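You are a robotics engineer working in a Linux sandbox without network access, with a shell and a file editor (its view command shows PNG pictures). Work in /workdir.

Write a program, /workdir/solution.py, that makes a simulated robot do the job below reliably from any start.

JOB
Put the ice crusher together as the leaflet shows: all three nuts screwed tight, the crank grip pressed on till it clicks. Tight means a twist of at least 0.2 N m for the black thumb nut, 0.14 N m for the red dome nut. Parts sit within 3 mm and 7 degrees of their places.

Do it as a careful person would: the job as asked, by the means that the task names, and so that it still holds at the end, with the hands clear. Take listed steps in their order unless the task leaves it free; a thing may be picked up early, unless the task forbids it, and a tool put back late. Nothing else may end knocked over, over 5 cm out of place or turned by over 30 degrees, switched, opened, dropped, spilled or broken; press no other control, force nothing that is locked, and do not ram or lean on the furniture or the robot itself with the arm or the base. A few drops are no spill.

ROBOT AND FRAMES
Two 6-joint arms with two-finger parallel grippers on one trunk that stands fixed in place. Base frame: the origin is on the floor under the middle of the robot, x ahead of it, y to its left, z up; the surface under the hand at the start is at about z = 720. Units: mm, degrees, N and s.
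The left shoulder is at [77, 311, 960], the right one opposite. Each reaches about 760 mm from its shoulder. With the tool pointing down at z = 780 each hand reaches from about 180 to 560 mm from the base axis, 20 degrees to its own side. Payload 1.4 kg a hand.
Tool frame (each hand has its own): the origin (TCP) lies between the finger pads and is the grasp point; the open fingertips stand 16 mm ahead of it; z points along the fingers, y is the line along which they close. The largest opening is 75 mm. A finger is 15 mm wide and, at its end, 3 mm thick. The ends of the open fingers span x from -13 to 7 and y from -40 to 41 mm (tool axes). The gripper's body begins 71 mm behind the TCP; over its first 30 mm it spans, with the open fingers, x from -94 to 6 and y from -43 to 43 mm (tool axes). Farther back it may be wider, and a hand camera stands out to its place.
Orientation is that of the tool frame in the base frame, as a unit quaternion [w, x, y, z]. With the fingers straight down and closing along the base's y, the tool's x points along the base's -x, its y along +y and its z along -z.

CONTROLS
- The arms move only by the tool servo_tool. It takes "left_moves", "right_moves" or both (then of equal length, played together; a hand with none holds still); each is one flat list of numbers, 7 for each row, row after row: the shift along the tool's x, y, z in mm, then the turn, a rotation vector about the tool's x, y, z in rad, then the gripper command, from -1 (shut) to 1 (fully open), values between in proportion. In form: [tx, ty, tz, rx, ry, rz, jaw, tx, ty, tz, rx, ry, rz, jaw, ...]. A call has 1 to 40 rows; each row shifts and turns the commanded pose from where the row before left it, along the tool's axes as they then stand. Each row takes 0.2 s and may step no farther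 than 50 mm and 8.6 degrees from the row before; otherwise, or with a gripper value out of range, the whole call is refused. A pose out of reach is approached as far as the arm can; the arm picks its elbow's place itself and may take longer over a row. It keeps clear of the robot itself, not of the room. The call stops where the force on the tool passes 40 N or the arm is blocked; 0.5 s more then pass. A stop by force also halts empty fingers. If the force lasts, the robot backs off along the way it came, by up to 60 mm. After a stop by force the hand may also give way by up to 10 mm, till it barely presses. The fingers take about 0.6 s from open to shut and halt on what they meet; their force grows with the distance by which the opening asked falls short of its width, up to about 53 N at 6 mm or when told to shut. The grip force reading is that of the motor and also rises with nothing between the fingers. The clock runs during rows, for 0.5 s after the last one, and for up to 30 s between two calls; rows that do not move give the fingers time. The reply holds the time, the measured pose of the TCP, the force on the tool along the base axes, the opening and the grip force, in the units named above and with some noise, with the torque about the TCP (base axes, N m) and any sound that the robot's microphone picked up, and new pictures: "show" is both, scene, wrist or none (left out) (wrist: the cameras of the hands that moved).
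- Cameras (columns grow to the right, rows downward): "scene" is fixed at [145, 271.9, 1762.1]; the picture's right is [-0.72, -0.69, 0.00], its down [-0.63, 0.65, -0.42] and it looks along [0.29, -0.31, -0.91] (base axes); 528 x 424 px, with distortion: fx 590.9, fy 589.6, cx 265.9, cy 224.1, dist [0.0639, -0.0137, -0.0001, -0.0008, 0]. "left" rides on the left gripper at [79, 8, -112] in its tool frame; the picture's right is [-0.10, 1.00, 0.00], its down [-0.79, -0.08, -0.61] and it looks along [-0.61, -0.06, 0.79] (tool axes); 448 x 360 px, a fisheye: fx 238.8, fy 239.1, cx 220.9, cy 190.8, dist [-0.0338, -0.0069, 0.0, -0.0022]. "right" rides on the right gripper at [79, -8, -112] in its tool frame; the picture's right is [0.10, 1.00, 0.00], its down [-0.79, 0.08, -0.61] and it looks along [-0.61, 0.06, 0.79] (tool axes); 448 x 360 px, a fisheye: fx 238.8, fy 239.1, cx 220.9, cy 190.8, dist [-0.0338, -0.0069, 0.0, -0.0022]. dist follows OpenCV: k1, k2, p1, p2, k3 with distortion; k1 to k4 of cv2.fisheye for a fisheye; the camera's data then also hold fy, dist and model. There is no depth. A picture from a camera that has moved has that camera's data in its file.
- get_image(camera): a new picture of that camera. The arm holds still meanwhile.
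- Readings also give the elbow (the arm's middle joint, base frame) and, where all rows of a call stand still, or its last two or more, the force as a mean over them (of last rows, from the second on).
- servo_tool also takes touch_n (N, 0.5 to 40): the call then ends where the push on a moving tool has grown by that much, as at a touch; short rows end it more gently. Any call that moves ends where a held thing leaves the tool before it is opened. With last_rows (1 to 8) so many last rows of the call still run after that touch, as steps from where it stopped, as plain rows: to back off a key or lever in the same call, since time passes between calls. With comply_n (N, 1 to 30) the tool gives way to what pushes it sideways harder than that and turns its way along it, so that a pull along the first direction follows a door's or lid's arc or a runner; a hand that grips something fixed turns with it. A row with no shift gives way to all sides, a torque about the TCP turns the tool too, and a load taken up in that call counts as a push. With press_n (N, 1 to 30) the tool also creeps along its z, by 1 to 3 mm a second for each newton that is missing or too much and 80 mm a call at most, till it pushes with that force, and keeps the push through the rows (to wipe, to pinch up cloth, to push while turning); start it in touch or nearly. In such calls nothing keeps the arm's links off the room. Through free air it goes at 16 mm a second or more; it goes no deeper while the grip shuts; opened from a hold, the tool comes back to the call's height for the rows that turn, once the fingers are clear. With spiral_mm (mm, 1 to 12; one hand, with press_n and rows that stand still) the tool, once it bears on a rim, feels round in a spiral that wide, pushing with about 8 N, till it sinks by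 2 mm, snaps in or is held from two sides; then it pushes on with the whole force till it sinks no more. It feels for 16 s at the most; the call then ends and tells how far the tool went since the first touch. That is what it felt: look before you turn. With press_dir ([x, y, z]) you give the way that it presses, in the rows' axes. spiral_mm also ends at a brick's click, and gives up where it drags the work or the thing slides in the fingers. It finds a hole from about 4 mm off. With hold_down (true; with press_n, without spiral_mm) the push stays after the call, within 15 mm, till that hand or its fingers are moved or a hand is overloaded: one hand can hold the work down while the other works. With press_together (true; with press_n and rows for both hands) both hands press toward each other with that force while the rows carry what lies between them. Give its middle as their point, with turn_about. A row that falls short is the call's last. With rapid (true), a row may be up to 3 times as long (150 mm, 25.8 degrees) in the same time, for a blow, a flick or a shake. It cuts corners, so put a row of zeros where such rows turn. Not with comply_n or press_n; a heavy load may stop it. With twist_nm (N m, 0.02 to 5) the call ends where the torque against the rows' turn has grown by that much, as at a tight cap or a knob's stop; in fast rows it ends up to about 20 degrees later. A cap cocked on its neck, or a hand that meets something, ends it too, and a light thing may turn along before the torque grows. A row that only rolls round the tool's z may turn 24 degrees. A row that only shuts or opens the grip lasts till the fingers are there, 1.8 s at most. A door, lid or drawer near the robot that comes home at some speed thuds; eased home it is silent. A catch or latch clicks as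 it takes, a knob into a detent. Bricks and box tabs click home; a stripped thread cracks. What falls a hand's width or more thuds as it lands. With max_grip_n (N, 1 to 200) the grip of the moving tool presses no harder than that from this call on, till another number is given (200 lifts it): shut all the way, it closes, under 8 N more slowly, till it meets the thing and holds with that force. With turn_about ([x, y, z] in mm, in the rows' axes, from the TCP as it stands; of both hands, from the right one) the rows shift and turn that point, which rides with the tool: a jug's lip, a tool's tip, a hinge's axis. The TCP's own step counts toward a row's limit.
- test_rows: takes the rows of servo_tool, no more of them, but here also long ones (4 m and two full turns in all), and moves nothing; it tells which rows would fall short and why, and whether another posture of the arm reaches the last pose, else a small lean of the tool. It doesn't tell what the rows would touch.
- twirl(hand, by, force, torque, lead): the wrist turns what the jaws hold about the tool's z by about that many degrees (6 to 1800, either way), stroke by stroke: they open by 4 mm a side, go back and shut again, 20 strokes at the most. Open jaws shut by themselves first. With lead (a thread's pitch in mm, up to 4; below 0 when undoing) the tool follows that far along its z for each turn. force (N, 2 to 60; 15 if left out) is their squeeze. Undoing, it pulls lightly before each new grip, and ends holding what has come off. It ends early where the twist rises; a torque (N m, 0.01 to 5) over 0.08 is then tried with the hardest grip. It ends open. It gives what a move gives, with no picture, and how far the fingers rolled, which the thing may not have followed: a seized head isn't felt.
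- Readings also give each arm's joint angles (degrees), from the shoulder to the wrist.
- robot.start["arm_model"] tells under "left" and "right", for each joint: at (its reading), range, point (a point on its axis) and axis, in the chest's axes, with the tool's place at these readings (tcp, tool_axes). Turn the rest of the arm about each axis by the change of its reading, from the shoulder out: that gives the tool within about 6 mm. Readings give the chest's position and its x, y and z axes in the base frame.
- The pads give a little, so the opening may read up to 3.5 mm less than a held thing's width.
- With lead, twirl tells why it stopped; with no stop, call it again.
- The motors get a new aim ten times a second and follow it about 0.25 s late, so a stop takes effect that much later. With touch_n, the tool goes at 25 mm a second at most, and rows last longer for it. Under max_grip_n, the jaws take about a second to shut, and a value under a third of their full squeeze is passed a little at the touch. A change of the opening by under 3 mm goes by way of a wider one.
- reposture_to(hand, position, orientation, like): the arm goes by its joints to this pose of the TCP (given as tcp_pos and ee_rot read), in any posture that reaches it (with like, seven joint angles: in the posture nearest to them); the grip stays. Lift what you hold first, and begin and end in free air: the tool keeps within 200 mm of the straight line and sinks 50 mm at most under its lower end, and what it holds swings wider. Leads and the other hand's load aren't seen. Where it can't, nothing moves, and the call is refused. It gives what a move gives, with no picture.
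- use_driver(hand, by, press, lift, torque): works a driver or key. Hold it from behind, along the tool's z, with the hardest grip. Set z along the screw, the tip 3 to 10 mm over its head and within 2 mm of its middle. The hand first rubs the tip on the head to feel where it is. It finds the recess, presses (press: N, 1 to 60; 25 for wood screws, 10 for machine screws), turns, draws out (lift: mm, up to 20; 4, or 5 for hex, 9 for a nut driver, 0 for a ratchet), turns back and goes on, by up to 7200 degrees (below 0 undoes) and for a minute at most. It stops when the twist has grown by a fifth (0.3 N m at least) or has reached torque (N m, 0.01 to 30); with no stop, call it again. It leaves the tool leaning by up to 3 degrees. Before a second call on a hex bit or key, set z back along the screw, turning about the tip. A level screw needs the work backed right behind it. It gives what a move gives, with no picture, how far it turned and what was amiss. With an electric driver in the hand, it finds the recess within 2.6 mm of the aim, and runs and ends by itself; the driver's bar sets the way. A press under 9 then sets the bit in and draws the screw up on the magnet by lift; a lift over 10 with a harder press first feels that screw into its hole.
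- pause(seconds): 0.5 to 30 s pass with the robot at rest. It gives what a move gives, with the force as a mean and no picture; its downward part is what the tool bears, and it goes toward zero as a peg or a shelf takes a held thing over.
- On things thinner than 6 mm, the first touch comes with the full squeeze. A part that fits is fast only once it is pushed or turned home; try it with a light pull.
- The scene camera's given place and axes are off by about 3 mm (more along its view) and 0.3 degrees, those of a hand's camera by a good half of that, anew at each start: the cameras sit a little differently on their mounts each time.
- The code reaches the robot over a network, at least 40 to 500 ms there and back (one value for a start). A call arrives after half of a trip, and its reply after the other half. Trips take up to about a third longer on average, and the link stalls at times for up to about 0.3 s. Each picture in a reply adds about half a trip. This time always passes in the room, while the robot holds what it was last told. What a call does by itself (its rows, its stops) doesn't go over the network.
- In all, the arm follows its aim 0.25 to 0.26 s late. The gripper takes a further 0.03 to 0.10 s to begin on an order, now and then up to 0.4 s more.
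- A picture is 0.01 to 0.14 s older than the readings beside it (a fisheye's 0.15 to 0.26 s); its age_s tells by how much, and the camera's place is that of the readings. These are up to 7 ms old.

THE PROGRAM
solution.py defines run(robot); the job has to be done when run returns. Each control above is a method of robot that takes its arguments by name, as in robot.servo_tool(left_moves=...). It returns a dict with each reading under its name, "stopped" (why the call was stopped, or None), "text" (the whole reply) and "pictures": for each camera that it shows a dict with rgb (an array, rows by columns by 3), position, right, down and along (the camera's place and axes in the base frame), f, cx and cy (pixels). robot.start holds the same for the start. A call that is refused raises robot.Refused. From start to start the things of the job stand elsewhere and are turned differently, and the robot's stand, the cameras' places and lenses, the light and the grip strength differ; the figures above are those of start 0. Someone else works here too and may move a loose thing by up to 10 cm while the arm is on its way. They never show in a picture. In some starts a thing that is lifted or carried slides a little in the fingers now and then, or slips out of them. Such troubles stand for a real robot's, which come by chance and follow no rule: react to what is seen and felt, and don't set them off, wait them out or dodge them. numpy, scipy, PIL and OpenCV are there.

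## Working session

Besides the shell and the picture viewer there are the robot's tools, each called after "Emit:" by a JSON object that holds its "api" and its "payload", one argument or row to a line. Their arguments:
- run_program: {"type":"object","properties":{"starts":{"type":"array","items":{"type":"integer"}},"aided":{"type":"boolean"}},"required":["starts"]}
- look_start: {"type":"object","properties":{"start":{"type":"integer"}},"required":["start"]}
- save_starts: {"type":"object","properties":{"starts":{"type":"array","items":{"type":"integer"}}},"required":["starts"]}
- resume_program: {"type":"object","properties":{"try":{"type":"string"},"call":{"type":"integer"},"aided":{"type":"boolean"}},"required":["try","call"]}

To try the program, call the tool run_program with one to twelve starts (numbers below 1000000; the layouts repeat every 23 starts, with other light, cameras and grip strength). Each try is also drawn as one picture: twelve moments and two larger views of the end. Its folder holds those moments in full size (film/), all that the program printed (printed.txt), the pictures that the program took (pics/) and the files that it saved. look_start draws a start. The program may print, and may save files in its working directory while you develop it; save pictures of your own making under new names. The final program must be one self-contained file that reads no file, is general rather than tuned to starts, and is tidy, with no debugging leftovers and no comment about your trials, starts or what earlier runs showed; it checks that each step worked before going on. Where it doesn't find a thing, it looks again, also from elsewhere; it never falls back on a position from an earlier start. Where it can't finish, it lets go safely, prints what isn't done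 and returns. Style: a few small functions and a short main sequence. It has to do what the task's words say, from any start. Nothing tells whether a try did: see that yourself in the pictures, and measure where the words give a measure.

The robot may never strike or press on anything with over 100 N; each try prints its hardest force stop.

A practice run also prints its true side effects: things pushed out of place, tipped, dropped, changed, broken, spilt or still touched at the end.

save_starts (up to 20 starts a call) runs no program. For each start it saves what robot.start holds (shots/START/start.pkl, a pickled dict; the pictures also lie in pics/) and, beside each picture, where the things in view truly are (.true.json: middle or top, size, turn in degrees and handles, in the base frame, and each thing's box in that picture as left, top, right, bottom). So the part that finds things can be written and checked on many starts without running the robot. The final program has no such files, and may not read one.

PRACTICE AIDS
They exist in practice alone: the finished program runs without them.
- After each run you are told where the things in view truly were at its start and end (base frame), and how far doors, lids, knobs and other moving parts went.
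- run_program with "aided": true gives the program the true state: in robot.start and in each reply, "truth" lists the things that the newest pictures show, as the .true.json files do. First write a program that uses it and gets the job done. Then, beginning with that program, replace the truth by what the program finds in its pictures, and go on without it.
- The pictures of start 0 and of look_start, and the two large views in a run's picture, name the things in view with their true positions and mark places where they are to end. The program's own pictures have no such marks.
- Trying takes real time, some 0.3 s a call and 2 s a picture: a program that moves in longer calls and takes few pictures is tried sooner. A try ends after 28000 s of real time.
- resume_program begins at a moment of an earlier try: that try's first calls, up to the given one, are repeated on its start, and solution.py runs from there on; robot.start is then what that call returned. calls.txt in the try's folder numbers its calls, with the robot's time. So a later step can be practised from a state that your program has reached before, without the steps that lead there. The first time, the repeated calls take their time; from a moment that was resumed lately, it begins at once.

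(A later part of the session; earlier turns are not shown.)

```bash
cd /workdir; cat src/00_head* src/10_solids* src/20_parts*
```

```text
"""Puts the ice crusher together in the leaflet's order.

The motors' readings are some degrees off, so every pose that matters is measured: models of the parts are
fitted to the edges in the pictures, together with the cameras' own poses.  Units: mm, degrees, N.
"""
import collections
import contextlib
import copy
import itertools

import cv2
import numpy as np
from scipy import ndimage
from scipy.spatial import ConvexHull
from scipy.spatial.transform import Rotation

DEG = np.pi / 180
UP = np.array([0., 0., 1.])


class Setback(Exception):
    """A step did not work out."""


# ---------------------------------------------------------------- poses (4 x 4 matrices)

def pose(position=(0, 0, 0), turn=np.eye(3)):
    T = np.eye(4)
    T[:3, :3], T[:3, 3] = turn, position
    return T


def shift(x=0., y=0., z=0.):
    return pose((x, y, z))


def spin(axis, degrees):
    """A turn about axis 0, 1 or 2."""
    T, (i, j) = np.eye(4), ((1, 2), (2, 0), (0, 1))[axis]
    T[i, i] = T[j, j] = np.cos(degrees * DEG)
    T[j, i] = np.sin(degrees * DEG)
    T[i, j] = -T[j, i]
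    return T


def inv(T):
    return pose(-T[:3, :3].T @ T[:3, 3], T[:3, :3].T)


def moved(T, points):
    return points @ T[:3, :3].T + T[:3, 3]


def from_twist(v):
    """The pose of a shift (mm) and a rotation vector (degrees)."""
    return pose(v[:3], cv2.Rodrigues(np.asarray(v[3:], float) * DEG)[0])


def to_twist(T):
    return np.r_[T[:3, 3], Rotation.from_matrix(T[:3, :3]).as_rotvec() / DEG]


def unit(v):
    return v / (np.linalg.norm(v, axis=-1, keepdims=True) + 1e-12)


def tilt_of(T):
    return np.arccos(np.clip(T[2, 2], -1, 1)) / DEG


def heading(v):
    return np.arctan2(v[1], v[0]) / DEG


def wrap(degrees, period=360):
    return (degrees + period / 2) % period - period / 2


def firmness(*sigmas):
    """The information matrix of six standard deviations."""
    return np.diag(1 / np.array(sigmas, float) ** 2)


# ---------------------------------------------------------------- shapes

# How each material looks from above and from the side.
LOOKS = {'wood': ((150, 125, 95), (115, 90, 60)), 'mat': ((76, 87, 95), (115, 88, 55)),
         'red': ((150, 48, 48), (100, 26, 26)), 'blue': ((42, 62, 160), (24, 34, 105)),
         'white': ((185, 185, 185), (128, 130, 130)), 'black': ((50, 50, 52), (24, 24, 25)),
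         'brass': ((150, 112, 30), (95, 68, 16)), 'steel': ((175, 178, 186), (84, 85, 92)),
         'thread': ((175, 178, 186), (135, 137, 143)), 'hole': ((35, 35, 35), (35, 35, 35)),
         'hand': ((48, 48, 50), (40, 40, 42)), 'paper': ((165, 162, 160), (150, 148, 146))}


class Lathe:
    """A solid of revolution; its outline (radius, height) runs outward, upward and back."""

    def __init__(self, look, outline, at=(0, 0)):
        self.look, self.at, self.outline = look, np.array([*at, 0.]), np.array(outline, float)
        self.start, self.run = self.outline[:-1], np.diff(self.outline, axis=0)
        self.normal = unit(np.c_[self.run[:, 1], -self.run[:, 0]])

    def hit(self, eye, rays):
        """Distance and surface normal at which each ray from the eye enters."""
        e, (nr, nz) = eye - self.at, self.normal.T
        c, dz = (self.normal * self.start).sum(1) - nz * e[2], nz * rays[:, 2:]
        A = nr ** 2 * (rays[:, :2] ** 2).sum(1, keepdims=True) - dz ** 2
        B = nr ** 2 * (rays[:, :2] @ e[:2])[:, None] + c * dz
        root = np.sqrt(np.maximum(B * B - A * (nr ** 2 * (e[:2] @ e[:2]) - c ** 2), 0))
        t = (-B - np.where(nr < 0, -root, root)) / (A + 1e-15)
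        x, y, z = (e[k] + t * rays[:, k:k + 1] for k in range(3))
        r, z = np.sqrt(x * x + y * y) - self.start[:, 0], z - self.start[:, 1]
        along = (r * self.run[:, 0] + z * self.run[:, 1]) / (self.run ** 2).sum(1)
        t = np.where((along >= 0) & (along <= 1) & (abs(r * nr + z * nz) < .05) & (t > 0), t, np.inf)
        k = np.arange(len(rays)), t.argmin(1)
        return t[k], np.c_[unit(np.c_[x[k], y[k]]) * nr[k[1], None], nz[k[1]]]

    def edges(self, eye, gap):
        """Points and tangents along the rims and the flanks' outlines."""
        points, tangents, e = [], [], eye - self.at
        for r, z in np.unique(self.outline[self.outline[:, 0] > 0], axis=0):
            a = np.linspace(0, 2 * np.pi, int(np.clip(2 * np.pi * r / gap, 8, 90)), endpoint=False)
            points.append(np.c_[r * np.cos(a), r * np.sin(a), 0 * a + z])
            tangents.append(np.c_[-np.sin(a), np.cos(a), 0 * a])
        for (r, z), (dr, dz), (nr, nz) in zip(self.start, self.run, self.normal):
            cos = (r - nz / nr * (e[2] - z)) / np.hypot(*e[:2]) if dz > 0 else 2
            for a in np.arctan2(e[1], e[0]) + np.array([-1, 1]) * np.arccos(cos) if abs(cos) < 1 else ():
                out = np.array([np.cos(a), np.sin(a), 0])
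                s = spaced(np.hypot(dr, dz), gap)
                points.append((r + s * dr) * out + (z + s * dz) * UP)
                tangents.append(0 * s + unit(dr * out + dz * UP))
        return np.vstack(points) + self.at, np.vstack(tangents)

    def skin(self, gap):
        """Points on the surface."""
        rims = np.vstack([self.outline] + [a + spaced(np.hypot(*d), gap) * d for a, d in zip(self.start, self.run)
                                           if np.hypot(*d) > 1.5 * gap])
        turns = [np.linspace(0, 2 * np.pi, int(2 * np.pi * r / gap) + 4, endpoint=False) for r, _ in rims]
        return np.vstack([np.c_[r * np.cos(a), r * np.sin(a), 0 * a + z] for (r, z), a in zip(rims, turns)]) + self.at


class Hull:
    """A convex solid, given by its corners."""

    def __init__(self, look, corners):
        hull = ConvexHull(np.array(corners, float))
        self.look, self.planes = look, np.unique(hull.equations.round(6), axis=0)
        self.corners = hull.points[hull.vertices]
        self.faces, normals = hull.points[hull.simplices], hull.equations[:, :3]
        self.lines = [np.delete(self.faces[i], k, 0) for i, near in enumerate(hull.neighbors)
                      for k, j in enumerate(near) if j > i and normals[i] @ normals[j] < .995]

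    def hit(self, eye, rays):
        slope = rays @ self.planes[:, :3].T + 1e-12
        t = -(self.planes[:, :3] @ eye + self.planes[:, 3]) / slope
        enter, leave = np.where(slope < 0, t, -np.inf), np.where(slope > 0, t, np.inf).min(1)
        first = enter.max(1)
        return np.where((first < leave) & (first > 0), first, np.inf), self.planes[enter.argmax(1), :3]

    def edges(self, eye, gap):
        points = [a + spaced(np.linalg.norm(b - a), gap) * (b - a) for a, b in self.lines]
        return np.vstack(points), np.vstack([0 * p + unit(b - a) for p, (a, b) in zip(points, self.lines)])

    def skin(self, gap):
        points = []
        for face in self.faces:
            n = int(np.linalg.norm(face - face[[1, 2, 0]], axis=1).max() / gap) + 1
            i, j = np.triu_indices(n + 1)
            points.append(np.c_[i, j - i, n - j] / n @ face)
        points = np.vstack(points)
        return points[np.unique((points / gap).round(), axis=0, return_index=True)[1]]

    def distance(self, points):
        """How far points lie outside (a little less off the corners)."""
        return (points @ self.planes[:, :3].T + self.planes[:, 3]).max(-1)


def spaced(length, gap):
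    n = int(np.clip(length / gap, 1, 60))
    return (np.arange(n)[:, None] + .5) / n


def box(look, x, y, z):
    return Hull(look, list(itertools.product(x, y, z)))


def prism(look, sides, across, z, at=(0, 0), phase=0):
    """A regular prism, so much across its flats, with a corner at the angle phase."""
    a, r = (np.arange(sides) * 360 / sides + phase) * DEG, across / 2 / np.cos(np.pi / sides)
    return Hull(look, [(at[0] + r * np.cos(t), at[1] + r * np.sin(t), h) for t in a for h in z])


def tube(look, inner, outer, low, high, at=(0, 0)):
    bore = [(inner, low)] if inner else []
    return Lathe(look, [(inner, low), (outer, low), (outer, high), (inner, high)] + bore, at)


class Body:
    """A frame, maybe with a shape, that hangs from a parent; belief and info are the prior on its local pose."""

    def __init__(self, name, solids=(), local=np.eye(4), parent=None, info=None, gap=4):
        self.name = name
        self.reshape(solids, gap)
        self.put(local, parent, info)

    def reshape(self, solids, gap=7):
        self.solids = list(solids)
        self.skin = np.vstack([s.skin(gap) for s in solids] or [np.zeros((1, 3))])
        self.middle = (self.skin.min(0) + self.skin.max(0)) / 2
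        self.radius = np.linalg.norm(self.skin - self.middle, axis=1).max() + 4

    def put(self, local, parent=None, info=None):
        self.local, self.belief, self.parent, self.info = local, local, parent, info

    @property
    def T(self):
        return self.local if self.parent is None else self.parent.T @ self.local

    def chain(self):
        return [self] + (self.parent.chain() if self.parent else [])


def cast(bodies, eye, rays):
    """What the rays meet: distance, index of the body (-1 for none) and the colour to expect."""
    depth, index = np.full(len(rays), np.inf), np.full(len(rays), -1)
    colour = np.tile(np.array(LOOKS['wood'][0], float), (len(rays), 1))
    for i, body in enumerate(bodies):
        T = body.T
        centre = moved(T, body.middle) - eye
        near = np.flatnonzero(centre @ centre - np.maximum(rays @ centre, 0) ** 2 < body.radius ** 2)
        for solid in body.solids if len(near) else ():
            t, normal = solid.hit(moved(inv(T), eye), rays[near] @ T[:3, :3])
            first = t < depth[near]
            top, side = np.array(LOOKS[solid.look], float)
            depth[near[first]], index[near[first]] = t[first], i
            colour[near[first]] = side + np.clip(normal[first] @ T[2, :3], 0, 1)[:, None] * (top - side)
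    return depth, index, colour


# ---------------------------------------------------------------- the parts, each with its foot at the origin

TABLE, BOARD = 720, 729                 # heights
STUD, PIN = 78.2, 63                    # from the shaft to a stud and to the crank's pin
SIDES = (-1, 1)


def hole(radius, top, at=(0, 0)):
    return tube('hole', 0, radius, top - 1, top + .05, at)


def wings(look, low, high):
    return [solid for s in SIDES for solid in (box(look, (32 * s, 91.3 * s), (-12, 12), (low, high)),
                                               hole(3.3, high, (s * STUD, 0)))]


def post(x):
    return [tube('steel', 0, 9, 13, 111.7, (x, 0)), tube('steel', 0, 2.8, 111.7, 133, (x, 0)),
            tube('thread', 0, 2.8, 133, 146.5, (x, 0))]


SHAPES = {
    'board': [box('mat', (-298, 298), (-147.5, 147.5), (0, 9))],
    'stand': [box('red', (-99.3, 99.3), (-59.3, 59.3), (0, 14.5)), tube('black', 27, 29.5, 14.5, 21.6),
              *post(-STUD), *post(STUD)],
    'cup': [Lathe('steel', [(0, 0), (25, 0), (28.9, 68.3), (25.7, 68.3), (22, 3), (0, 3)]), hole(22, 3)],
    'housing': [tube('red', 29.8, 34.1, 0, 33.8), tube('red', 0, 10, 0, 6), box('red', (-31, 31), (-4, 4), (0, 5.5)),
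                tube('steel', 0, 4, 6, 116), tube('thread', 0, 3, 116, 125.5), *wings('red', 22, 33.8)],
    'bush': [tube('brass', 0, 10, 0, 11.7), hole(4, 11.7)],
    'ring': [tube('steel', 23.3, 29.4, 0, 39)],
    'rotor': [Lathe('steel', [(0, 0), (16, 0), (16, 20), (9.5, 27), (9.6, 87.5), (0, 87.5)]),
              tube('steel', 0, 7.3, 87.5, 97.7), hole(4.1, 97.7)],
    'hopper': [Lathe('white', [(30.3, 0), (34, 0), (34, 11.2), (42.7, 35.4), (42.7, 49.5), (39, 49.5), (39, 35.4),
                               (30.3, 11.2), (30.3, 0)]), *wings('white', 0, 11.2)],
    'lid': [Lathe('blue', [(0, 0), (38, 0), (38, 4.7), (44, 4.7), (44, 8.6), (16.8, 8.6), (16.8, 23.7), (0, 23.7)]),
            hole(10.3, 23.7)],
    'crank': [tube('steel', 0, 12.4, 0, 9.8), prism('hole', 6, 13.8, (8.8, 9.85), phase=30),
              box('steel', (10, 70.8), (-5.7, 5.7), (2, 8.2)), tube('steel', 0, 2.4, 8.2, 21, (PIN, 0))],
    'nut': [tube('black', 0, 12.5, 0, 14.6), hole(3.1, 14.6)],
    'dome': [Lathe('red', [(0, 0), (12.2, 0), (12.2, 14.8), (8.1, 18.3), (0, 20)])],
    'grip': [Lathe('black', [(0, 0), (7.4, 0), (7.4, 11), (11.1, 19.3), (11.1, 31), (6, 33.3), (0, 33.8)])],
}

# weight; the pinch's width, its distance from the axis and heights for the fingertips; the part beneath and the seat's
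# height on it; and heights over that seat at which the part first touches, clears all and is let go.
Kind = collections.namedtuple('Kind', 'weight width aside tips base seat entry clear release')
KINDS = {
    'stand': Kind(0, 18, STUD, (60, 85), None, 0, 0, 0, 0),
    'cup': Kind(1.3, 57, 0, (48,), 'stand', 16, 5.6, 8, 0),
    'housing': Kind(2.9, 8, 0, (62, 78), 'stand', 90, 34.5, 35, 0),
    'bush': Kind(.3, 20, 0, (2.5,), 'housing', 6, 120, 120, 52),
    'ring': Kind(2.7, 59, 0, (26,), 'housing', 3.5, 30.5, 122, 12),
    'rotor': Kind(2.6, 19, 0, (42, 58), 'housing', 18, 108, 108, 0),
    'hopper': Kind(.8, 4, 41, (38,), 'stand', 124, 22.5, 92, 0),
    'nut': Kind(.2, 25, 0, (3.5,), 'stand', 135.5, 11.3, 12, 6),
    'lid': Kind(.5, 33.5, 0, (11,), 'rotor', 60, 27.5, 48, 0),
    'crank': Kind(.6, 24.8, 0, (2.5,), 'rotor', 88, 9.7, 20, 0),
    'dome': Kind(.2, 24.4, 0, (3.5,), 'crank', 10, 10, 10, 6),
    'grip': Kind(.1, 22, 0, (16,), 'crank', 8.2, 13.5, 14, 4),
}


def finger(s):
    """The three convex pieces of a finger whose pad lies at y = 0."""
    tip = [(6.8, 0, 13.7), (6.8, 2.3, 13.7), (.4, 0, 15.8), (.4, 2.3, 15.8), (-8, 0, 12)]
    waist = [(-28.7, .4, -14), (-28.7, 2.4, -14), (6.8, 0, -12.8), (6.8, 7.2, -12.8)]
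    knee = [(-44, 1.8, -31), (-44, 6, -31), (-44, 1.8, -70), (-44, 24.3, -70), (-44, 20, -51.6)]
    front = [(8.7, 21, -51.6), (8.7, 24.3, -70), (8.7, 2, -70)]
    heel = [(-94, 2, -57), (-94, 2, -70), (-94, 20, -70), (-94, 20, -60)]
    return [Hull('hand', np.array(c) * [1, s, 1]) for c in (tip + waist, waist + knee + front, knee + heel)]


def hand_body(s):
    """Palm, motors and camera of the left (1) or right (-1) hand."""
    camera = [(x, 8 * s + y, z) for y in (-15, 15) for x, z in ((65, -118), (88, -100), (104, -121), (81, -139))]
    return [box('hand', (-96, 8), (-46, 46), (-86, -63)), prism('hand', 8, 64, (-150, -86), (-44, 0)),
            prism('hand', 8, 160, (-230, -150), (-44, 0)), box('hand', (-14, 85), (8 * s - 5, 8 * s + 5), (-140, -126)),
            Hull('hand', camera)]
```

```bash
cd /workdir; cat src/30_vision*
```

```text
# ---------------------------------------------------------------- fitting models to pictures

def camera_pose(picture):
    u, _, v = np.linalg.svd(np.c_[picture['right'], picture['down'], picture['along']])
    return pose(picture['position'], u @ v)


class View:
    """A picture, the Body that took it and the bodies that may be seen in it."""

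    def __init__(self, picture, camera, bodies=()):
        self.camera, self.bodies = camera, list(bodies)
        self.focal, self.centre = np.array([picture['f'], picture['fy']]), np.array([picture['cx'], picture['cy']])
        self.dist, self.fisheye = np.array(picture['dist']), picture['model'] == 'fisheye'
        rgb = np.asarray(picture['rgb'], np.float32)
        lit = ndimage.binary_fill_holes(cv2.blur(rgb.max(2), (3, 3)) > 9) if self.fisheye else np.ones(rgb.shape[:2])
        self.usable = cv2.erode(np.uint8(lit), np.ones((7, 7)), borderValue=0) > 0
        self.rgb = rgb * np.float32(90 / np.median(rgb.mean(2)[self.usable]))
        self.soft = cv2.GaussianBlur(self.rgb, (0, 0), 1.2)

    def bend(self, a):
        """The lens: from the angle off its axis (fisheye) or that angle's tangent to the picture's radius."""
        k = self.dist[:4] if self.fisheye else self.dist[[0, 1, 4]]
        return a * np.polyval([*k[::-1], 1], np.minimum(a, 1.3) ** 2)

    def project(self, points):
        X = moved(inv(self.camera.T), points)
        r = np.hypot(X[..., 0], X[..., 1]) + 1e-9
        a = np.arctan2(r, X[..., 2]) if self.fisheye else r / np.maximum(X[..., 2], 1)
        return X[..., :2] * (self.bend(a) / r)[..., None] * self.focal + self.centre

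    def rays(self, pixels):
        xy = (pixels - self.centre) / self.focal
        a = r = np.linalg.norm(xy, axis=-1, keepdims=True) + 1e-9
        for _ in range(6):
            a = a * r / self.bend(a)
        a = a if self.fisheye else np.arctan(a)
        return np.concatenate([xy / r * np.sin(a), np.cos(a)], -1) @ self.camera.T[:3, :3].T

    def holds(self, pixels):
        return lookup(np.float32(self.usable), pixels) > .5

    def slopes(self, points):
        """Pixels per mm of each point's shift along the base axes."""
        return (self.project(points[:, None] + .01 * np.eye(3)) - self.project(points)[:, None]).swapaxes(1, 2) / .01


def lookup(image, pixels):
    """The image's values at pixels of any shape."""
    flat = np.float32(pixels).reshape(-1, 2)
    if not len(flat):
        return np.zeros(pixels.shape[:-1] + image.shape[2:])
    padded = np.pad(flat, ((0, -len(flat) % 512), (0, 0))).reshape(-1, 512, 2)
    values = cv2.remap(image, padded, None, cv2.INTER_LINEAR).reshape(-1, *image.shape[2:])
    return values[:len(flat)].reshape(pixels.shape[:-1] + image.shape[2:])


class Outline:
    """The points of some bodies at which a view should show a step in colour."""

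    def __init__(self, view, bodies, gap=3.5):
        self.view, self.bodies = view, bodies
        eye, points, tangents, owner = view.camera.T[:3, 3], [], [], []
        for i, body in enumerate(bodies):
            T = body.T
            spacing = gap * max(np.linalg.norm(moved(T, body.middle) - eye), 110) / view.focal[0]
            for solid in body.solids:
                p, t = solid.edges(moved(inv(T), eye), spacing)
                points.append(moved(T, p))
                tangents.append(t @ T[:3, :3].T)
                owner.append(np.full(len(p), i))
        points, tangents, owner = np.vstack(points), np.vstack(tangents), np.concatenate(owner)
        pixels = view.project(points)
        inside = view.holds(pixels)
        points, tangents, owner, pixels = points[inside], tangents[inside], owner[inside], pixels[inside]
        normals = unit(view.project(points + .1 * tangents) - pixels)[:, ::-1] * [1, -1]
        scene = list(bodies) + [b for b in view.bodies if b not in bodies]
        depth, index, colour = cast(scene, eye, view.rays(np.vstack([pixels + .5 * normals, pixels - .5 * normals])))
        n, reach = len(points), np.linalg.norm(points - eye, axis=1)
        gone = depth.reshape(2, n) - reach
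        touches = (index.reshape(2, n) == owner) & (gone < 8)
        hidden = (gone < -np.where(index.reshape(2, n) == owner, 7, 1.5)).any(0)
        keep = touches.any(0) & ~hidden & (np.linalg.norm(colour[:n] - colour[n:], axis=1) > 18)
        self.points, self.pixels, self.normals, self.owner = points[keep], pixels[keep], normals[keep], owner[keep]
        self.colours = colour.reshape(2, n, 3)[:, keep]
        self.local = self.points.copy()
        for i, body in enumerate(bodies):
            self.local[self.owner == i] = moved(inv(body.T), self.points[self.owner == i])

    def search(self, reach):
        """Finds the steps in colour of the expected kind within reach pixels across each point."""
        s = np.arange(-reach - 1.5, reach + 1.6, .5)
        line = self.pixels[:, None] + s[:, None] * self.normals[:, None]
        aside = self.normals[:, None, ::-1] * [1, -1]
        rgb = sum(lookup(self.view.rgb, line + k * aside) for k in (-1, 0, 1)) / 3
        rise, step = (rgb[:, 4:] - rgb[:, :-4]), (self.colours[0] - self.colours[1])[:, None]
        along = (rise * unit(step)).sum(2)
        astray = np.sqrt(np.maximum((rise ** 2).sum(2) - along ** 2, 0))
        before, peak, after = along[:, :-2], along[:, 1:-1], along[:, 2:]
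        worth = np.clip((peak - .6 * astray[:, 1:-1] - 3) / (.3 * np.linalg.norm(step, axis=2) + 8), 0, 1)
        worth *= (peak > before) & (peak >= after) & self.view.holds(line[:, 3:-3])
        offset = s[3:-3] + .25 * (before - after) / np.minimum(before - 2 * peak + after, -1e-6) * (worth > 0)
        best = np.argsort(-worth * np.exp(-.5 * (offset / reach) ** 2), axis=1)[:, :4]
        self.worth, self.offset = np.take_along_axis(worth, best, 1), np.take_along_axis(offset, best, 1)
        return self

    def misfit(self, sigma):
        """For each point: how far the edge lies across it (pixels), and how sure that is."""
        for i, body in enumerate(self.bodies):
            self.points[self.owner == i] = moved(body.T, self.local[self.owner == i])
        gap = self.offset - ((self.view.project(self.points) - self.pixels) * self.normals).sum(1, keepdims=True)
        weight = self.worth * np.exp(-.5 * (gap / sigma) ** 2)
        total = weight.sum(1)
        return (weight * gap).sum(1) / (total + 1e-9), total / (total + .25) * self.worth.max(1, initial=0)

    def flow(self, free):
        """Pixels that each point moves for each mm and degree of each free body's pose."""
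        slope = self.view.slopes(self.points)
        J, seer = np.zeros((len(slope), 2, 6 * len(free))), self.view.camera.chain()
        for k, body in enumerate(free):
            sign = np.array([body in b.chain() for b in self.bodies])[self.owner] - 1. * (body in seer)
            if sign.any():
                T = body.T
                lever = np.cross(self.points[:, None] - T[:3, 3], slope) * DEG
                J[..., 6 * k:6 * k + 6] = sign[:, None, None] * np.dstack([slope @ T[:3, :3], lever @ T[:3, :3]])
        return J

    def likeness(self, pixels, pick=slice(None)):
        """How well the picture shows the picked points' steps in colour at other pixels (0 to 1), coarsely."""
        rise = lookup(self.view.soft, pixels + 2 * self.normals[pick]) - lookup(self.view.soft, pixels - 2 * self.normals[pick])
        step = np.float32(self.colours[0, pick] - self.colours[1, pick])
        along = np.einsum('...ij,ij->...i', rise, unit(step))
        astray = np.sqrt(np.maximum(np.einsum('...j,...j->...', rise, rise) - along ** 2, 0))
        return np.clip((along - .6 * astray) / (.5 * np.linalg.norm(step, axis=1) + 10), 0, 1)


def sweep(views, body, targets=None):
    """Tries poses all over a body's prior and leaves it at the best: the start for a fit from far off."""
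    outlines = [Outline(v, [b for b in v.bodies if b.solids and (targets is None or b in targets)], 5) for v in views]
    spread = np.linalg.cholesky(np.linalg.inv(body.info))
    picks = [slice(0, None, len(o.points) // 300 + 1) for o in outlines]
    flows = [o.flow([body])[pick] @ spread for o, pick in zip(outlines, picks)]
    stack = np.vstack(flows).reshape(-1, 6)
    if len(stack) < 20:
        return
    _, sizes, ways = np.linalg.svd(stack / np.sqrt(len(stack) / 2), full_matrices=False)
    steps = [np.linspace(-2.7, 2.7, 2 * int(min(size * 1.1, 10)) + 1) * (size * 1.1 >= 1) for size in sizes[:4]]
    tries = np.array(list(itertools.product(*steps)))
    tries = tries[np.linalg.norm(tries, axis=1) < 3.2] @ ways[:4]
    score = sum(o.likeness(o.pixels[pick] + np.einsum('nij,kj->kni', flow, tries), pick).sum(1)
                for o, pick, flow in zip(outlines, picks, flows))
    body.local = body.local @ from_twist(spread @ tries[np.argmax(score * (1 - .015 * (tries ** 2).sum(1)))])


def fit(views, free, targets=None, reaches=(6, 3)):
    """Moves the free bodies till the targets' outlines lie on the pictures' edges; gives the information gained."""
    for reach in reaches:
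        seen = [(v, [b for b in v.bodies if b.solids and (targets is None or b in targets)]) for v in views]
        outlines = [Outline(view, bodies).search(reach) for view, bodies in seen if bodies]
        slopes = [np.einsum('ni,nij->nj', o.normals, o.flow(free)) for o in outlines]
        for sigma in np.geomspace(reach / 2, max(reach / 5, .7), 6):
            H, g = np.zeros((6 * len(free),) * 2), np.zeros(6 * len(free))
            for outline, J in zip(outlines, slopes):
                gap, weight = outline.misfit(sigma)
                weight = weight / (1 + .3 * sigma ** 2)
                H, g = H + J.T * weight @ J, g + J.T @ (weight * gap)
            gained = H.copy()
            for k, body in enumerate(free):
                own = slice(6 * k, 6 * k + 6)
                H[own, own] += body.info
                g[own] -= body.info @ to_twist(inv(body.belief) @ body.local)
            for body, step in zip(free, np.linalg.solve(H, g).reshape(-1, 6)):
                body.local = body.local @ from_twist(step)
    return gained


def support(views, *bodies):
    """The share of the bodies' expected edges that the views show; a few points count for little."""
    sure = np.concatenate([Outline(view, bodies).search(2).misfit(.8)[1] for view in views] + [[]])
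    return sure.sum() / (.8 * len(sure) + 5)
```

```bash
cd /workdir; cat src/40_arm* src/50_bench*
```

```text
# ---------------------------------------------------------------- the arms

LOWEST, HIGHEST = np.array([-130, -80, 28, -82, -80, -110.]), np.array([130, 112, 168, 83, 80, 110.])
JERK = np.array([.25, .3, .45, .3, .3, .3])          # the least that a stuck joint moves when it breaks loose
STIFF = np.array([1.4, 1.4, 1.4, .175, .175, .175])  # N m for each degree by which a joint trails its command
FOREARM, ELBOW_BEND = np.hypot(60, 245), np.arctan2(60, 245)


def forward(q):
    """The tool's pose in the shoulder's frame."""
    return (spin(2, q[0]) @ shift(20) @ spin(1, q[1]) @ shift(z=264) @ spin(1, q[2]) @ shift(-60, 0, 245)
            @ spin(1, q[3]) @ shift(z=74) @ spin(0, -q[4]) @ spin(2, q[5]) @ shift(44, 0, 166.35))


def backward(T):
    """The joint angles for a pose in the shoulder's frame; the elbow is straight if it is too far."""
    wrist = moved(T, np.array([-44, 0, -166.35]))
    M = spin(2, -heading(wrist)) @ T
    lean = np.arctan2(M[0, 2], M[2, 2]) % (2 * np.pi)
    r, z = np.hypot(*wrist[:2]) - 20 - 74 * np.sin(lean), wrist[2] - 74 * np.cos(lean)
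    bend = np.arccos(np.clip((r * r + z * z - 264 ** 2 - FOREARM ** 2) / (2 * 264 * FOREARM), -1, 1))
    upper = np.arctan2(r, z) - np.arctan2(FOREARM * np.sin(bend), 264 + FOREARM * np.cos(bend))
    return np.array([heading(wrist) * DEG, upper, bend + ELBOW_BEND, lean - upper - bend - ELBOW_BEND,
                     np.arcsin(np.clip(M[1, 2], -1, 1)), np.arctan2(M[1, 0], M[1, 1])]) / DEG


def leeway(q):
    """How far the joints are from their limits."""
    return min((q - LOWEST).min(), (HIGHEST - q).min())


def levers(q):
    """How the tool's position changes with each joint (mm a degree)."""
    return (np.array([forward(q + d)[:3, 3] for d in .1 * np.eye(6)]) - forward(q)[:3, 3]).T / .1


def strain(q):
    """How far each joint's command must lead for the hand to lift with 1 N."""
    return levers(q)[2] / (1000 * DEG) / STIFF


def aimed(yaw, pitch):
    """A tool that points down, with its fingers swung ahead by the pitch, toward the heading yaw."""
    return spin(2, yaw) @ spin(1, 180 - pitch)


class Kinematics:
    """Links an arm's readings to its true pose, and learns their errors from the pictures (a Kalman filter).

    The errors: offsets of the joints, of the shoulder and of the tool, and a rest that fades as the arm moves on.
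    """
    REST = np.array([1.5, 1.5, 1.5, .3, .3, .3])

    def __init__(self, sign):
        self.shoulder, self.error = shift(60, 300 * sign, 960), np.zeros(24)
        self.last = np.array([0, 35, 90, 45, 0, 0.])
        self.spread = np.diag(np.r_[1, 1, 1, 3, 2.5, 1.5, [12] * 3, [.7] * 3, [1.5] * 3, [.5] * 3, self.REST] ** 2)
        self.learn(self.last, self.shoulder @ forward(self.last), firmness(7, 7, 7, 99, 99, 99))

    def pose_at(self, q, error=None):
        e = self.error if error is None else error
        return self.shoulder @ from_twist(e[6:12]) @ forward(q + e[:6]) @ from_twist(e[12:18] + e[18:])

    def joints_for(self, T):
        return backward(self.ends[0] @ T @ self.ends[1]) - self.error[:6]

    def slopes(self, q):
        back = inv(self.pose_at(q))
        return np.array([to_twist(back @ self.pose_at(q, self.error + d)) for d in .01 * np.eye(24)]).T / .01

    def expect(self, q):
        """The true pose to expect at these joints, and how firmly."""
        keep = np.r_[np.ones(18), np.full(6, np.exp(-np.linalg.norm(q - self.last) / 30 - .1))]
        self.error, self.last = self.error * keep, q
        self.spread = self.spread * np.outer(keep, keep) + np.diag((1 - keep ** 2) * np.tile(self.REST, 4) ** 2)
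        J = self.slopes(q)
        return self.pose_at(q), np.linalg.inv(J @ self.spread @ J.T)

    def learn(self, q, T, gained):
        """Takes in the best guess of the true pose at these joints, and the information that a picture added."""
        J = self.slopes(q)
        cross = self.spread @ J.T
        for _ in range(2):
            self.error = self.error + cross @ np.linalg.solve(J @ cross, to_twist(inv(self.pose_at(q)) @ T))
        self.spread = self.spread - cross @ np.linalg.solve(np.eye(6) + gained @ J @ cross, gained) @ cross.T
        self.ends = inv(self.shoulder @ from_twist(self.error[6:12])), inv(from_twist(self.error[12:18] + self.error[18:]))


class Arm:
    """One arm with its gripper and camera; its moves make up for the joints' friction."""

    def __init__(self, robot, side):
        self.robot, self.side, self.sign = robot, side, 1 if side == 'left' else -1
        self.model, self.jaw, self.load = Kinematics(self.sign), 1, None
        self.hand, self.hulls = Body('hand'), hand_body(self.sign)
        self.palm = Body('palm', [box('hand', (-94, 8), (-70, 70), (-100, -63))], parent=self.hand, gap=30)
        self.fingers = [Body('finger', finger(s), parent=self.hand, gap=30) for s in SIDES]
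        self.friction, self.sag = np.array([.3, 1.15, .78, .75, .63, .45]), np.zeros(6)
        self.read(robot.start)
        mount = inv(self.model.shoulder @ forward(self.q)) @ camera_pose(robot.start['pictures'][side])
        self.camera = Body('camera', local=mount, parent=self.hand, info=firmness(1.5, 1.5, 1.5, .01, .01, .01))
        self.command = self.q

    def read(self, reply):
        """Takes in a reply's readings; the tool's position makes the rounded joint angles finer."""
        j, mirror = reply[self.side + '_joint angles'], -self.sign
        q = np.array([mirror * j[0], j[1], j[3], j[4], mirror * (90 - j[5]), mirror * j[6]])
        J, gap = levers(q), reply[self.side + '_tcp_pos'] - (self.model.shoulder @ forward(q))[:3, 3]
        self.q = q + J.T @ np.linalg.solve(J @ J.T + 8 * np.eye(3), gap)
        self.reply, self.width, self.twist = reply, reply[self.side + '_width'], reply[self.side + '_moment'][2]
        self.hand.put(self.model.pose_at(self.q))
        for s, body in zip(SIDES, self.fingers):
            body.local = shift(y=s * self.width / 2)

    def rows(self, commands):
        """The rows that take the commanded pose through these joint angles."""
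        rows, here = [], forward(self.command)
        for there in map(forward, commands):
            step = to_twist(inv(here) @ there)
            count = int(max(np.linalg.norm(step[:3]) / 49, np.linalg.norm(step[3:]) / 8.5)) + 1
            for k in range(count):
                back = from_twist(step * -k / count)[:3, :3]
                rows.append([*back @ step[:3] / count, *step[3:] * DEG / count, self.jaw])
            here = there
        return np.array(rows)

    def send(self, commands, **options):
        """Plays joint commands; tells whether they ran to their end."""
        rows = self.rows(commands)
        for k in range(0, len(rows), 40):
            self.read(self.robot.servo_tool(**{self.side + '_moves': rows[k:k + 40].ravel().tolist()}, **options))
            if self.reply['stopped'] or 'out of reach' in self.reply['text']:
                self.command = self.q
                return False
        self.command = commands[-1]
        return True

    def neutral(self, q):
        """The command that holds the joints at q with friction to spare on both sides."""
        return q + self.sag + (KINDS[self.load.name].weight * strain(q) if self.load else 0)

    def follow(self, path, rest=2, free=True, **options):
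        """Moves through joint angles, one row each, with the command ahead of each joint by its friction."""
        commands, way, at, start = [], np.zeros(6), self.q, self.q
        for q in path:
            moves = abs(q - at) > .08
            way, at = np.where(moves, np.sign(q - at), way), np.where(moves, q, at)
            commands.append(self.neutral(at) + way * self.friction)
        done = self.send(commands + commands[-1:] * rest, **options)
        if done and free:
            short = np.clip(at - self.q, -.8, .8) * (way != 0)
            short = np.where(abs(self.q - start) > .15, short, way * np.maximum(abs(short) - JERK, 0))
            self.sag = np.clip(.95 * self.sag + .25 * short, -.7, .7)
            self.friction = np.clip(self.friction + .2 * way * short, .15, 1.8)
        return done

    def line(self, T, pace):
        """Joint angles along the straight way to a pose, so many mm a row."""
        here = self.hand.T
        step = to_twist(inv(here) @ T)
        count = int(max(np.linalg.norm(step[:3]) / pace, np.linalg.norm(step[3:]) / 7)) + 1
        return [self.model.joints_for(here @ from_twist(step * k / count)) for k in range(1, count + 1)]

    def go(self, T, pace=12, within=np.inf, **options):
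        """Moves straight to a pose, and corrects till the tool is within so many mm of it."""
        done = self.follow(self.line(T, pace), **options)
        for _ in range(3):
            if done and np.linalg.norm((inv(T) @ self.hand.T)[:3, 3]) > within:
                goal = self.model.joints_for(T)
                done = self.follow([np.where(abs(goal - self.q) > .6 * JERK, goal, self.q)])
        return done

    def nudge(self, points, by):
        """Shifts points of the hand sideways by the wrist alone, which spares them the jerks of the big joints."""
        joints, step = [3, 4, 5][:len(points) + 1], np.zeros(6)
        own = moved(inv(self.hand.T), points)
        J = np.array([(moved(self.model.pose_at(self.q + d), own) - points)[:, :2].ravel() for d in .1 * np.eye(6)]).T / .1
        step[joints] = np.linalg.lstsq(J[:, joints], by[:, :2].ravel(), rcond=None)[0].clip(-3, 3)
        step *= abs(step) > .11
        run_up = -.5 * np.sign(step) * (abs(step) < JERK)
        self.follow(self.q + np.vstack([run_up] * 3 * int(run_up.any()) + [np.linspace(run_up, step, 5)[1:]]))

    def shoulder_step(self, up):
        return np.array([0, up / levers(self.q)[2, 1], 0, 0, 0, 0])

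    def hoist(self, up):
        """Lifts the hand by the shoulder alone."""
        self.follow(self.q + np.linspace(0, 1, 4)[1:, None] * self.shoulder_step(up), free=False)

    def lean(self, drop, push, swing=np.zeros((4, 6))):
        """Sinks by the shoulder alone by so many mm and then pushes down, while the wrist swings by these angles."""
        spring = strain(self.q)
        lead = np.clip(-push * spring, -.7 * self.friction, .7 * self.friction)
        lead[1] = self.friction[1] - push * spring[1]
        start, step = self.neutral(self.q), self.shoulder_step(-drop) + lead
        self.send([*(start + np.linspace(0, 1, 4)[1:, None] * step), *(start + step + swing)])

    def bear(self, push):
        """Pushes straight down on what the hand touches."""
        goal = self.neutral(self.q) - push * strain(self.q) + [0, self.friction[1] * (push > 0), 0, 0, 0, 0]
        self.send([*np.linspace(self.command, goal, 5)[1:], goal, goal])

    def anchor(self):
        """Gives the command afresh, since a stop or many rows leave it a little unknown."""
        command = self.neutral(self.q)
        T = self.model.shoulder @ forward(command)
        turn = np.roll(Rotation.from_matrix(T[:3, :3]).as_quat(), 1)
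        with contextlib.suppress(self.robot.Refused):
            self.read(self.robot.reposture_to(hand=self.side, position=T[:3, 3].tolist(), orientation=turn.tolist()))
            self.command = command

    def open_to(self, width, force=200):
        self.jaw = float(np.clip(width / 37.5 - 1, -1, 1))
        self.send([self.command], max_grip_n=force)
# ---------------------------------------------------------------- what stands on the table

FLAT, LEANING = firmness(2, 2, .05, .05, .05, 2), firmness(2, 2, 2, 4, 4, 3)
IN_HAND, SEATED = firmness(1.5, 1.5, 1.5, 2, 2, 3), firmness(.6, .6, .3, .3, .3, 2)


def hand_hulls(arm, width):
    """The hand's convex pieces, each with its offset."""
    hulls = [(hull, np.zeros(3)) for hull in arm.hulls]
    return hulls + [(hull, np.array([0, s * width / 2, 0])) for s, f in zip(SIDES, arm.fingers) for hull in f.solids]


def along(stops, pace):
    """Joint angles along a broken line, at most so many degrees apart."""
    return np.vstack([np.linspace(a, b, int(abs((b - a) * [1.2, 1.2, 1.2, 1, 1, .8]).max() / pace) + 2)[1:]
                      for a, b in zip(stops, stops[1:])])


class Room:
    """The obstacles, as points, and how far a hand stays from them."""

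    def __init__(self, bench, without=None):
        bodies = [b for b in bench.parts + bench.furniture if without not in b.chain() and not bench.holder(b)]
        self.ground, self.points = bench.ground, np.vstack([moved(b.T, b.skin) for b in bodies])
        self.few = self.points[np.unique((self.points / 9).round(), axis=0, return_index=True)[1]]

    def gap(self, hulls, T, limit, rough=False):
        """The least distance, up to a limit, between anything and these pieces of a hand at T."""
        corners = moved(T, np.vstack([hull.corners + offset for hull, offset in hulls]))
        points = self.few if rough else self.points
        points = points[points[:, 2] > corners[:, 2].min() - limit]
        points = moved(inv(T), points[((points > corners.min(0) - limit) & (points < corners.max(0) + limit)).all(1)])
        return min(limit, (corners[:, 2] - self.ground(corners, 4)).min() + 3,
                   *(hull.distance(points - offset).min(initial=limit) for hull, offset in hulls))


class Bench:
    """The robot and all that it knows of the table."""

    def __init__(self, robot):
        self.robot, self.arms = robot, [Arm(robot, side) for side in ('left', 'right')]
        self.board, self.parts, self.random = Body('board', SHAPES['board'], gap=50), [], np.random.default_rng(0)
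        leaflet = Hull('paper', [(x, y, z) for x in (-135, 305) for y, z in ((235, 0), (370, 270), (420, 270), (420, 0))])
        self.furniture = [Body('leaflet', [leaflet], parent=self.board, gap=12),
                          Body('trunk', [box('hand', (0, 125), (-200, 200), (700, 1000))], gap=12)]

    def part(self, name):
        return next(part for part in self.parts if part.name == name)

    def holder(self, body):
        return next((arm for arm in self.arms if arm.hand in body.chain()), None)

    def ground(self, points, margin=0):
        x, y, _ = abs(moved(inv(self.board.T), points)).T
        return np.where((x < 299 + margin) & (y < 149 + margin), BOARD, TABLE)

    def lay(self, part, T, eye=None):
        """Notes that a part lies loose at about this pose; it is slid along the line of sight till it has support."""
        for _ in range(2):
            skin = moved(T, part.skin)
            ray = UP if eye is None else unit(eye - skin.mean(0))
            T = shift(*ray * (self.ground(skin) - skin[:, 2]).max() / ray[2]) @ T
        on_edge = np.ptp(self.ground(skin, 3) + self.ground(skin, -3)) > 0 and part.name != 'stand'
        if tilt_of(T) < 35 and not on_edge:
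            part.put(shift(*T[:2, 3], self.ground(skin).max()) @ spin(2, heading(T[:2, 0])), None, FLAT)
        else:
            part.put(T, None, LEANING)

    def look(self, arm, *subjects):
        """Takes a picture; measures the hand's pose from the things around it, and the subjects' poses too."""
        picture = self.robot.get_image(camera=arm.side)['pictures'][arm.side]
        expected, firm = arm.model.expect(arm.q)
        arm.hand.put(expected, None, firm)
        things = [self.board] + self.parts
        view = View(picture, arm.camera, things + arm.fingers + [arm.palm])
        marks = [b for b in things if not self.holder(b) and not set(b.chain()) & set(subjects)]
        sweep([view], arm.hand, marks)
        fit([view], [arm.hand], marks, (6, 3))
        for body in subjects:
            if body.info is not SEATED:
                sweep([view], body, [b for b in things if body in b.chain()])
        gained = fit([view], [arm.hand, *subjects], things, (4, 2))
        arm.model.learn(arm.q, arm.hand.local, gained[:6, :6] / 4)
        return view

    def route(self, arm, goal):
        """Joint angles along a way to the goal that keeps clear of everything."""
        room, hulls = Room(self), hand_hulls(arm, max(arm.width, 37.5 * (arm.jaw + 1)))
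        if arm.load:
            hulls.append((Hull('hand', moved(arm.load.local, arm.load.skin[::5])), np.zeros(3)))
        ends = [(q, room.gap(hulls, arm.model.pose_at(q), 25, True)) for q in (arm.q, goal)]

        def free(q):
            wanted = min(25, *(gap - 2 + 1.5 * abs(q - end).max() for end, gap in ends))
            return room.gap(hulls, arm.model.pose_at(q), 25, True) >= wanted

        for attempt in range(600):
            size = min(attempt / 40, 1) ** .5
            lift = self.random.uniform([-12, -40, -20, -25, -15, -30], [12, -5, 30, 25, 15, 30], (2, 6)) * size
            vias = np.clip([arm.q + lift[0], goal + lift[1]], LOWEST, HIGHEST)
            stops = [arm.q, *(vias if attempt else []), goal]
            if all(map(free, self.random.permutation(along(stops, 2)))):
                return along(stops, 6)
        raise Setback(f'no free way for the {arm.side} hand')

    def travel(self, arm, T):
        done = arm.follow(self.route(arm, arm.model.joints_for(T)), rest=3)
        trouble = arm.reply['stopped']
        arm.anchor()
        if not done:
            raise Setback(trouble or f'the {arm.side} arm fell short')

    def park(self, arm):
        T = shift(250, 470 * arm.sign, 1010) @ aimed(30 * arm.sign, 0)
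        if np.linalg.norm(arm.hand.T[:3, 3] - T[:3, 3]) > 40:
            self.travel(arm, T)

    def visit(self, arm, T):
        """Takes a hand to a pose, with the other one out of its way."""
        self.park(self.arms[arm is self.arms[0]])
        self.travel(arm, T)
```

```bash
cd /workdir; cat src/60_plan*
```

```text
# ---------------------------------------------------------------- choosing a hand and a pinch

HOVER = 45
PITCHES, ODD_PITCHES = (0, 15, 30, 42, 52), (-45, -30, 60)
FINGERTIP = np.array([(7, 0, 14.5), (0, 0, 16), (-9, 0, 12), (-28, 0, -14)])
TURNS = range(0, 360, 15)


def raised(T, by):
    return shift(z=by) @ T


def withdrawn(T, by):
    """A hand's pose farther up, with the same things between its fingers."""
    return shift(*by * unit(UP - T[:3, 1] * T[2, 1])) @ T


def opening(name, play):
    return min(75, KINDS[name].width + play)


def pinch_at(tip, pitch, aside=0):
    """The hand's pose in a part's frame with the fingertips at this height."""
    drop = -moved(aimed(0, pitch), FINGERTIP)[:, 2].min()
    return shift(-1.5 - pitch / (20 if pitch > 0 else 6.5), aside, tip + drop) @ aimed(0, pitch)


def pinches(name, pitches):
    """The hand's possible poses in a part's frame, each with its pitch."""
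    kind, turns = KINDS[name], [turn for turn in TURNS if name != 'crank' or abs(wrap(turn, 180)) <= 30]
    for tip, pitch, s in itertools.product(kind.tips, pitches, SIDES if kind.aside else (1,)):
        yield from ((spin(2, turn) @ pinch_at(tip, pitch, s * kind.aside), pitch) for turn in turns)


class Chooser:
    """Rates poses of a hand by how well they are reached and how clear of things they are."""

    def __init__(self, bench, part=None):
        self.room, self.known = Room(bench, part), {}

    def cost(self, arm, T, width, heights, fine=0):
        """Fine moves want a well bent elbow."""
        key = arm.side, width, heights, fine, *T[:3].round(1).ravel()
            self.known[key] = self.rate(arm, T, width, heights, fine)

    def rate(self, arm, T, width, heights, fine):
        joints = np.array([arm.model.joints_for(raised(T, h)) for h in (heights[0], heights[-1])])
        free = min(map(leeway, joints))
        if free < 0:
            return np.inf
        hulls = hand_hulls(arm, width)
        gap = min(self.room.gap(hulls, raised(T, h), 12) for h in heights)
        straight = max(75 - joints[:, 2].mean(), 0) ** 2 / 300
        return np.inf if gap < 2.5 else 12 / (free + 3) + 12 / gap + abs(joints[0, 4:]).sum() / 60 + fine * straight

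    def taking(self, arm, part, pinch):
        return self.cost(arm, part.T @ pinch, opening(part.name, 26), (0, 20, HOVER), .3)

    def fitting(self, arm, name, T):
        """The cost of fitting a part, if the hand would be at T with the part on its seat."""
        kind = KINDS[name]
        heights = kind.release, (kind.release + kind.entry) / 2, kind.entry + 10, kind.clear + 25
        return self.cost(arm, T, opening(name, 10), heights) + self.cost(arm, T, kind.width, (kind.entry,), 3) / 3


def choose(bench, part, goals):
    """The best (arm, pinch, goal) by which one pinch takes the part to one of the goals; None if there is none."""
    chooser, best = Chooser(bench, part), (np.inf, None)
    swings = (-25, 0, 25) if part.name == 'crank' else (0,)
    for arm, (pinch, pitch) in itertools.product(bench.arms, pinches(part.name, PITCHES)):
        cost = abs(pitch - 15) / 25 + chooser.taking(arm, part, pinch)
        for goal in goals if cost < best[0] else ():
            total = cost + np.mean([chooser.fitting(arm, part.name, goal @ spin(2, a) @ pinch) for a in swings])
            if total < best[0]:
                best = total, (arm, pinch, goal)
    return best[1]


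def free_spots(bench, part):
    """Places on the board with room around them for the part, the nearest to the stand and the robot first."""
    grid = moved(bench.board.T, np.array(list(itertools.product(range(-260, 261, 26), range(-110, 111, 22), [9]))))
    size = np.hypot(*part.skin[:, :2].T).max()
    room = np.linalg.norm(grid[:, None, :2] - Room(bench, part).few[:, :2], axis=2).min(1) - size
    liking = np.linalg.norm(grid - bench.part('stand').T[:3, 3] * [.7, .7, 1], axis=1) - 4 * np.minimum(room, 50)
    inside = (abs(moved(inv(bench.board.T), grid)[:, :2]) + min(size, 40) < [290, 140]).all(1)
    return [grid[k] for k in np.argsort(liking) if room[k] > 15 and inside[k]]


def choose_rest(chooser, arm, part, pinch, spot, tilt):
    """The cost and the hand's pose for setting a pinched part down at a spot, with its axis tilted about so far."""
    best = np.inf, None
    for pitch in (-30, -15, *PITCHES):
        held = aimed(0, pitch) @ inv(pinch)
        skin, askew = moved(held, part.skin), abs(tilt_of(held) - tilt)
        foot = np.r_[moved(held, part.middle * UP)[:2], skin[:, 2].min()]
        for turn in TURNS if askew < 16 else ():
            T = shift(*spot) @ spin(2, turn) @ shift(*-foot) @ aimed(0, pitch)
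            cost = askew / 4 + chooser.cost(arm, T, opening(part.name, 14), (0, HOVER), .3)
            best = min(best, (cost, T), key=lambda option: option[0])
    return best


def choose_detour(bench, part, goals):
    """The (arm, pinch, hand's pose) for laying a part down so that it is easier to take to its seat, or None."""
    chooser, flipped = Chooser(bench, part), tilt_of(part.T) > 135
    flip = shift(z=part.skin[:, 2].max()) @ spin(1, 180) if flipped else np.eye(4)
    options = {}
    for arm, (pinch, pitch) in itertools.product(bench.arms, pinches(part.name, PITCHES + ODD_PITCHES)):
        option = chooser.taking(arm, part, flip @ pinch), arm, flip @ pinch
        if option[0] < options.get((arm, pitch), [np.inf])[0]:
            options[arm, pitch] = option
    for spot in free_spots(bench, part)[:40] if options else ():
        plans = [(choose_rest(chooser, arm, part, pinch, spot, 90 * flipped), cost, arm, pinch)
                 for cost, arm, pinch in options.values()]
        (cost, T), _, arm, pinch = min(plans, key=lambda plan: plan[0][0] + plan[1])
        if cost < np.inf and (flipped or takeable(bench, part, T @ inv(pinch), goals)):
            return arm, pinch, T


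def takeable(bench, part, T, goals):
    """Whether one pinch would take the part to its seat if it lay at T."""
    before = part.local, part.parent, part.info
    bench.lay(part, T)
    plan = choose(bench, part, goals)
    part.put(*before)
    return plan is not None


def choose_view(bench, point, arms, skip=0):
    """A hand and a pose from which its camera sees a point well; skip passes over the best ones."""
    chooser, options = Chooser(bench), []
    for arm, pitch, turn, distance in itertools.product(arms, (0, 20, 40), (-45, 0, 45), (60, 110, 170, 240)):
        yaw = heading(point - arm.model.shoulder[:3, 3]) + turn
        T = shift(*point) @ aimed(yaw, pitch) @ shift(-40 + distance / 4, 0, -distance)
        cost, eye = chooser.cost(arm, T, 75, (-12, 0)), (T @ arm.camera.local)[:3, 3]
        if cost < np.inf:
            aims = point + 12 * np.array([(1, 0, 0), (-1, 0, 0), (0, 1, 0), (0, -1, 0), (0, 0, 1)]) - eye
            hidden = cast(bench.parts, eye, unit(aims))[0] < np.linalg.norm(aims, axis=1) - 35
            options.append((cost + distance / 60 + 2 * hidden.sum(), arm, T))
    if not options:
        raise Setback('no place to look from')
    return sorted(options, key=lambda option: option[0])[3 * skip % len(options)][1:]


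def choose_strokes(bench, nut, axis):
    """The (arm, pinch, first and last angle) that turn a nut about its axis farthest in one stroke."""
    room, turns, best = Room(bench, nut), np.arange(-240, 241, 5), (-np.inf, None)
    for arm, pitch in itertools.product(bench.arms, (15, 30, 42, 52, 62)):
        pinch, hulls = pinch_at(KINDS[nut.name].tips[0], pitch), hand_hulls(arm, opening(nut.name, 10))
        poses = [axis @ spin(2, turn) @ pinch for turn in turns]
        joints = np.array([[arm.model.joints_for(raised(T, h)) for h in (0, 30)] for T in poses])
        runs, count = ndimage.label([min(map(leeway, q)) > 3 and q[0, 2] > 40 and room.gap(hulls, T, 6) > 3
                                     for T, q in zip(poses, joints)])
        for run in range(1, count + 1):
            arc = turns[runs == run]
            worth = min(np.ptp(arc), 200) - pitch
            if np.ptp(arc) >= 60 and worth > best[0]:
                best = worth, (arm, pinch, min(arc[-1] - 5, arc.mean() + 100), max(arc[0] + 5, arc.mean() - 100))
    return best[1]
```

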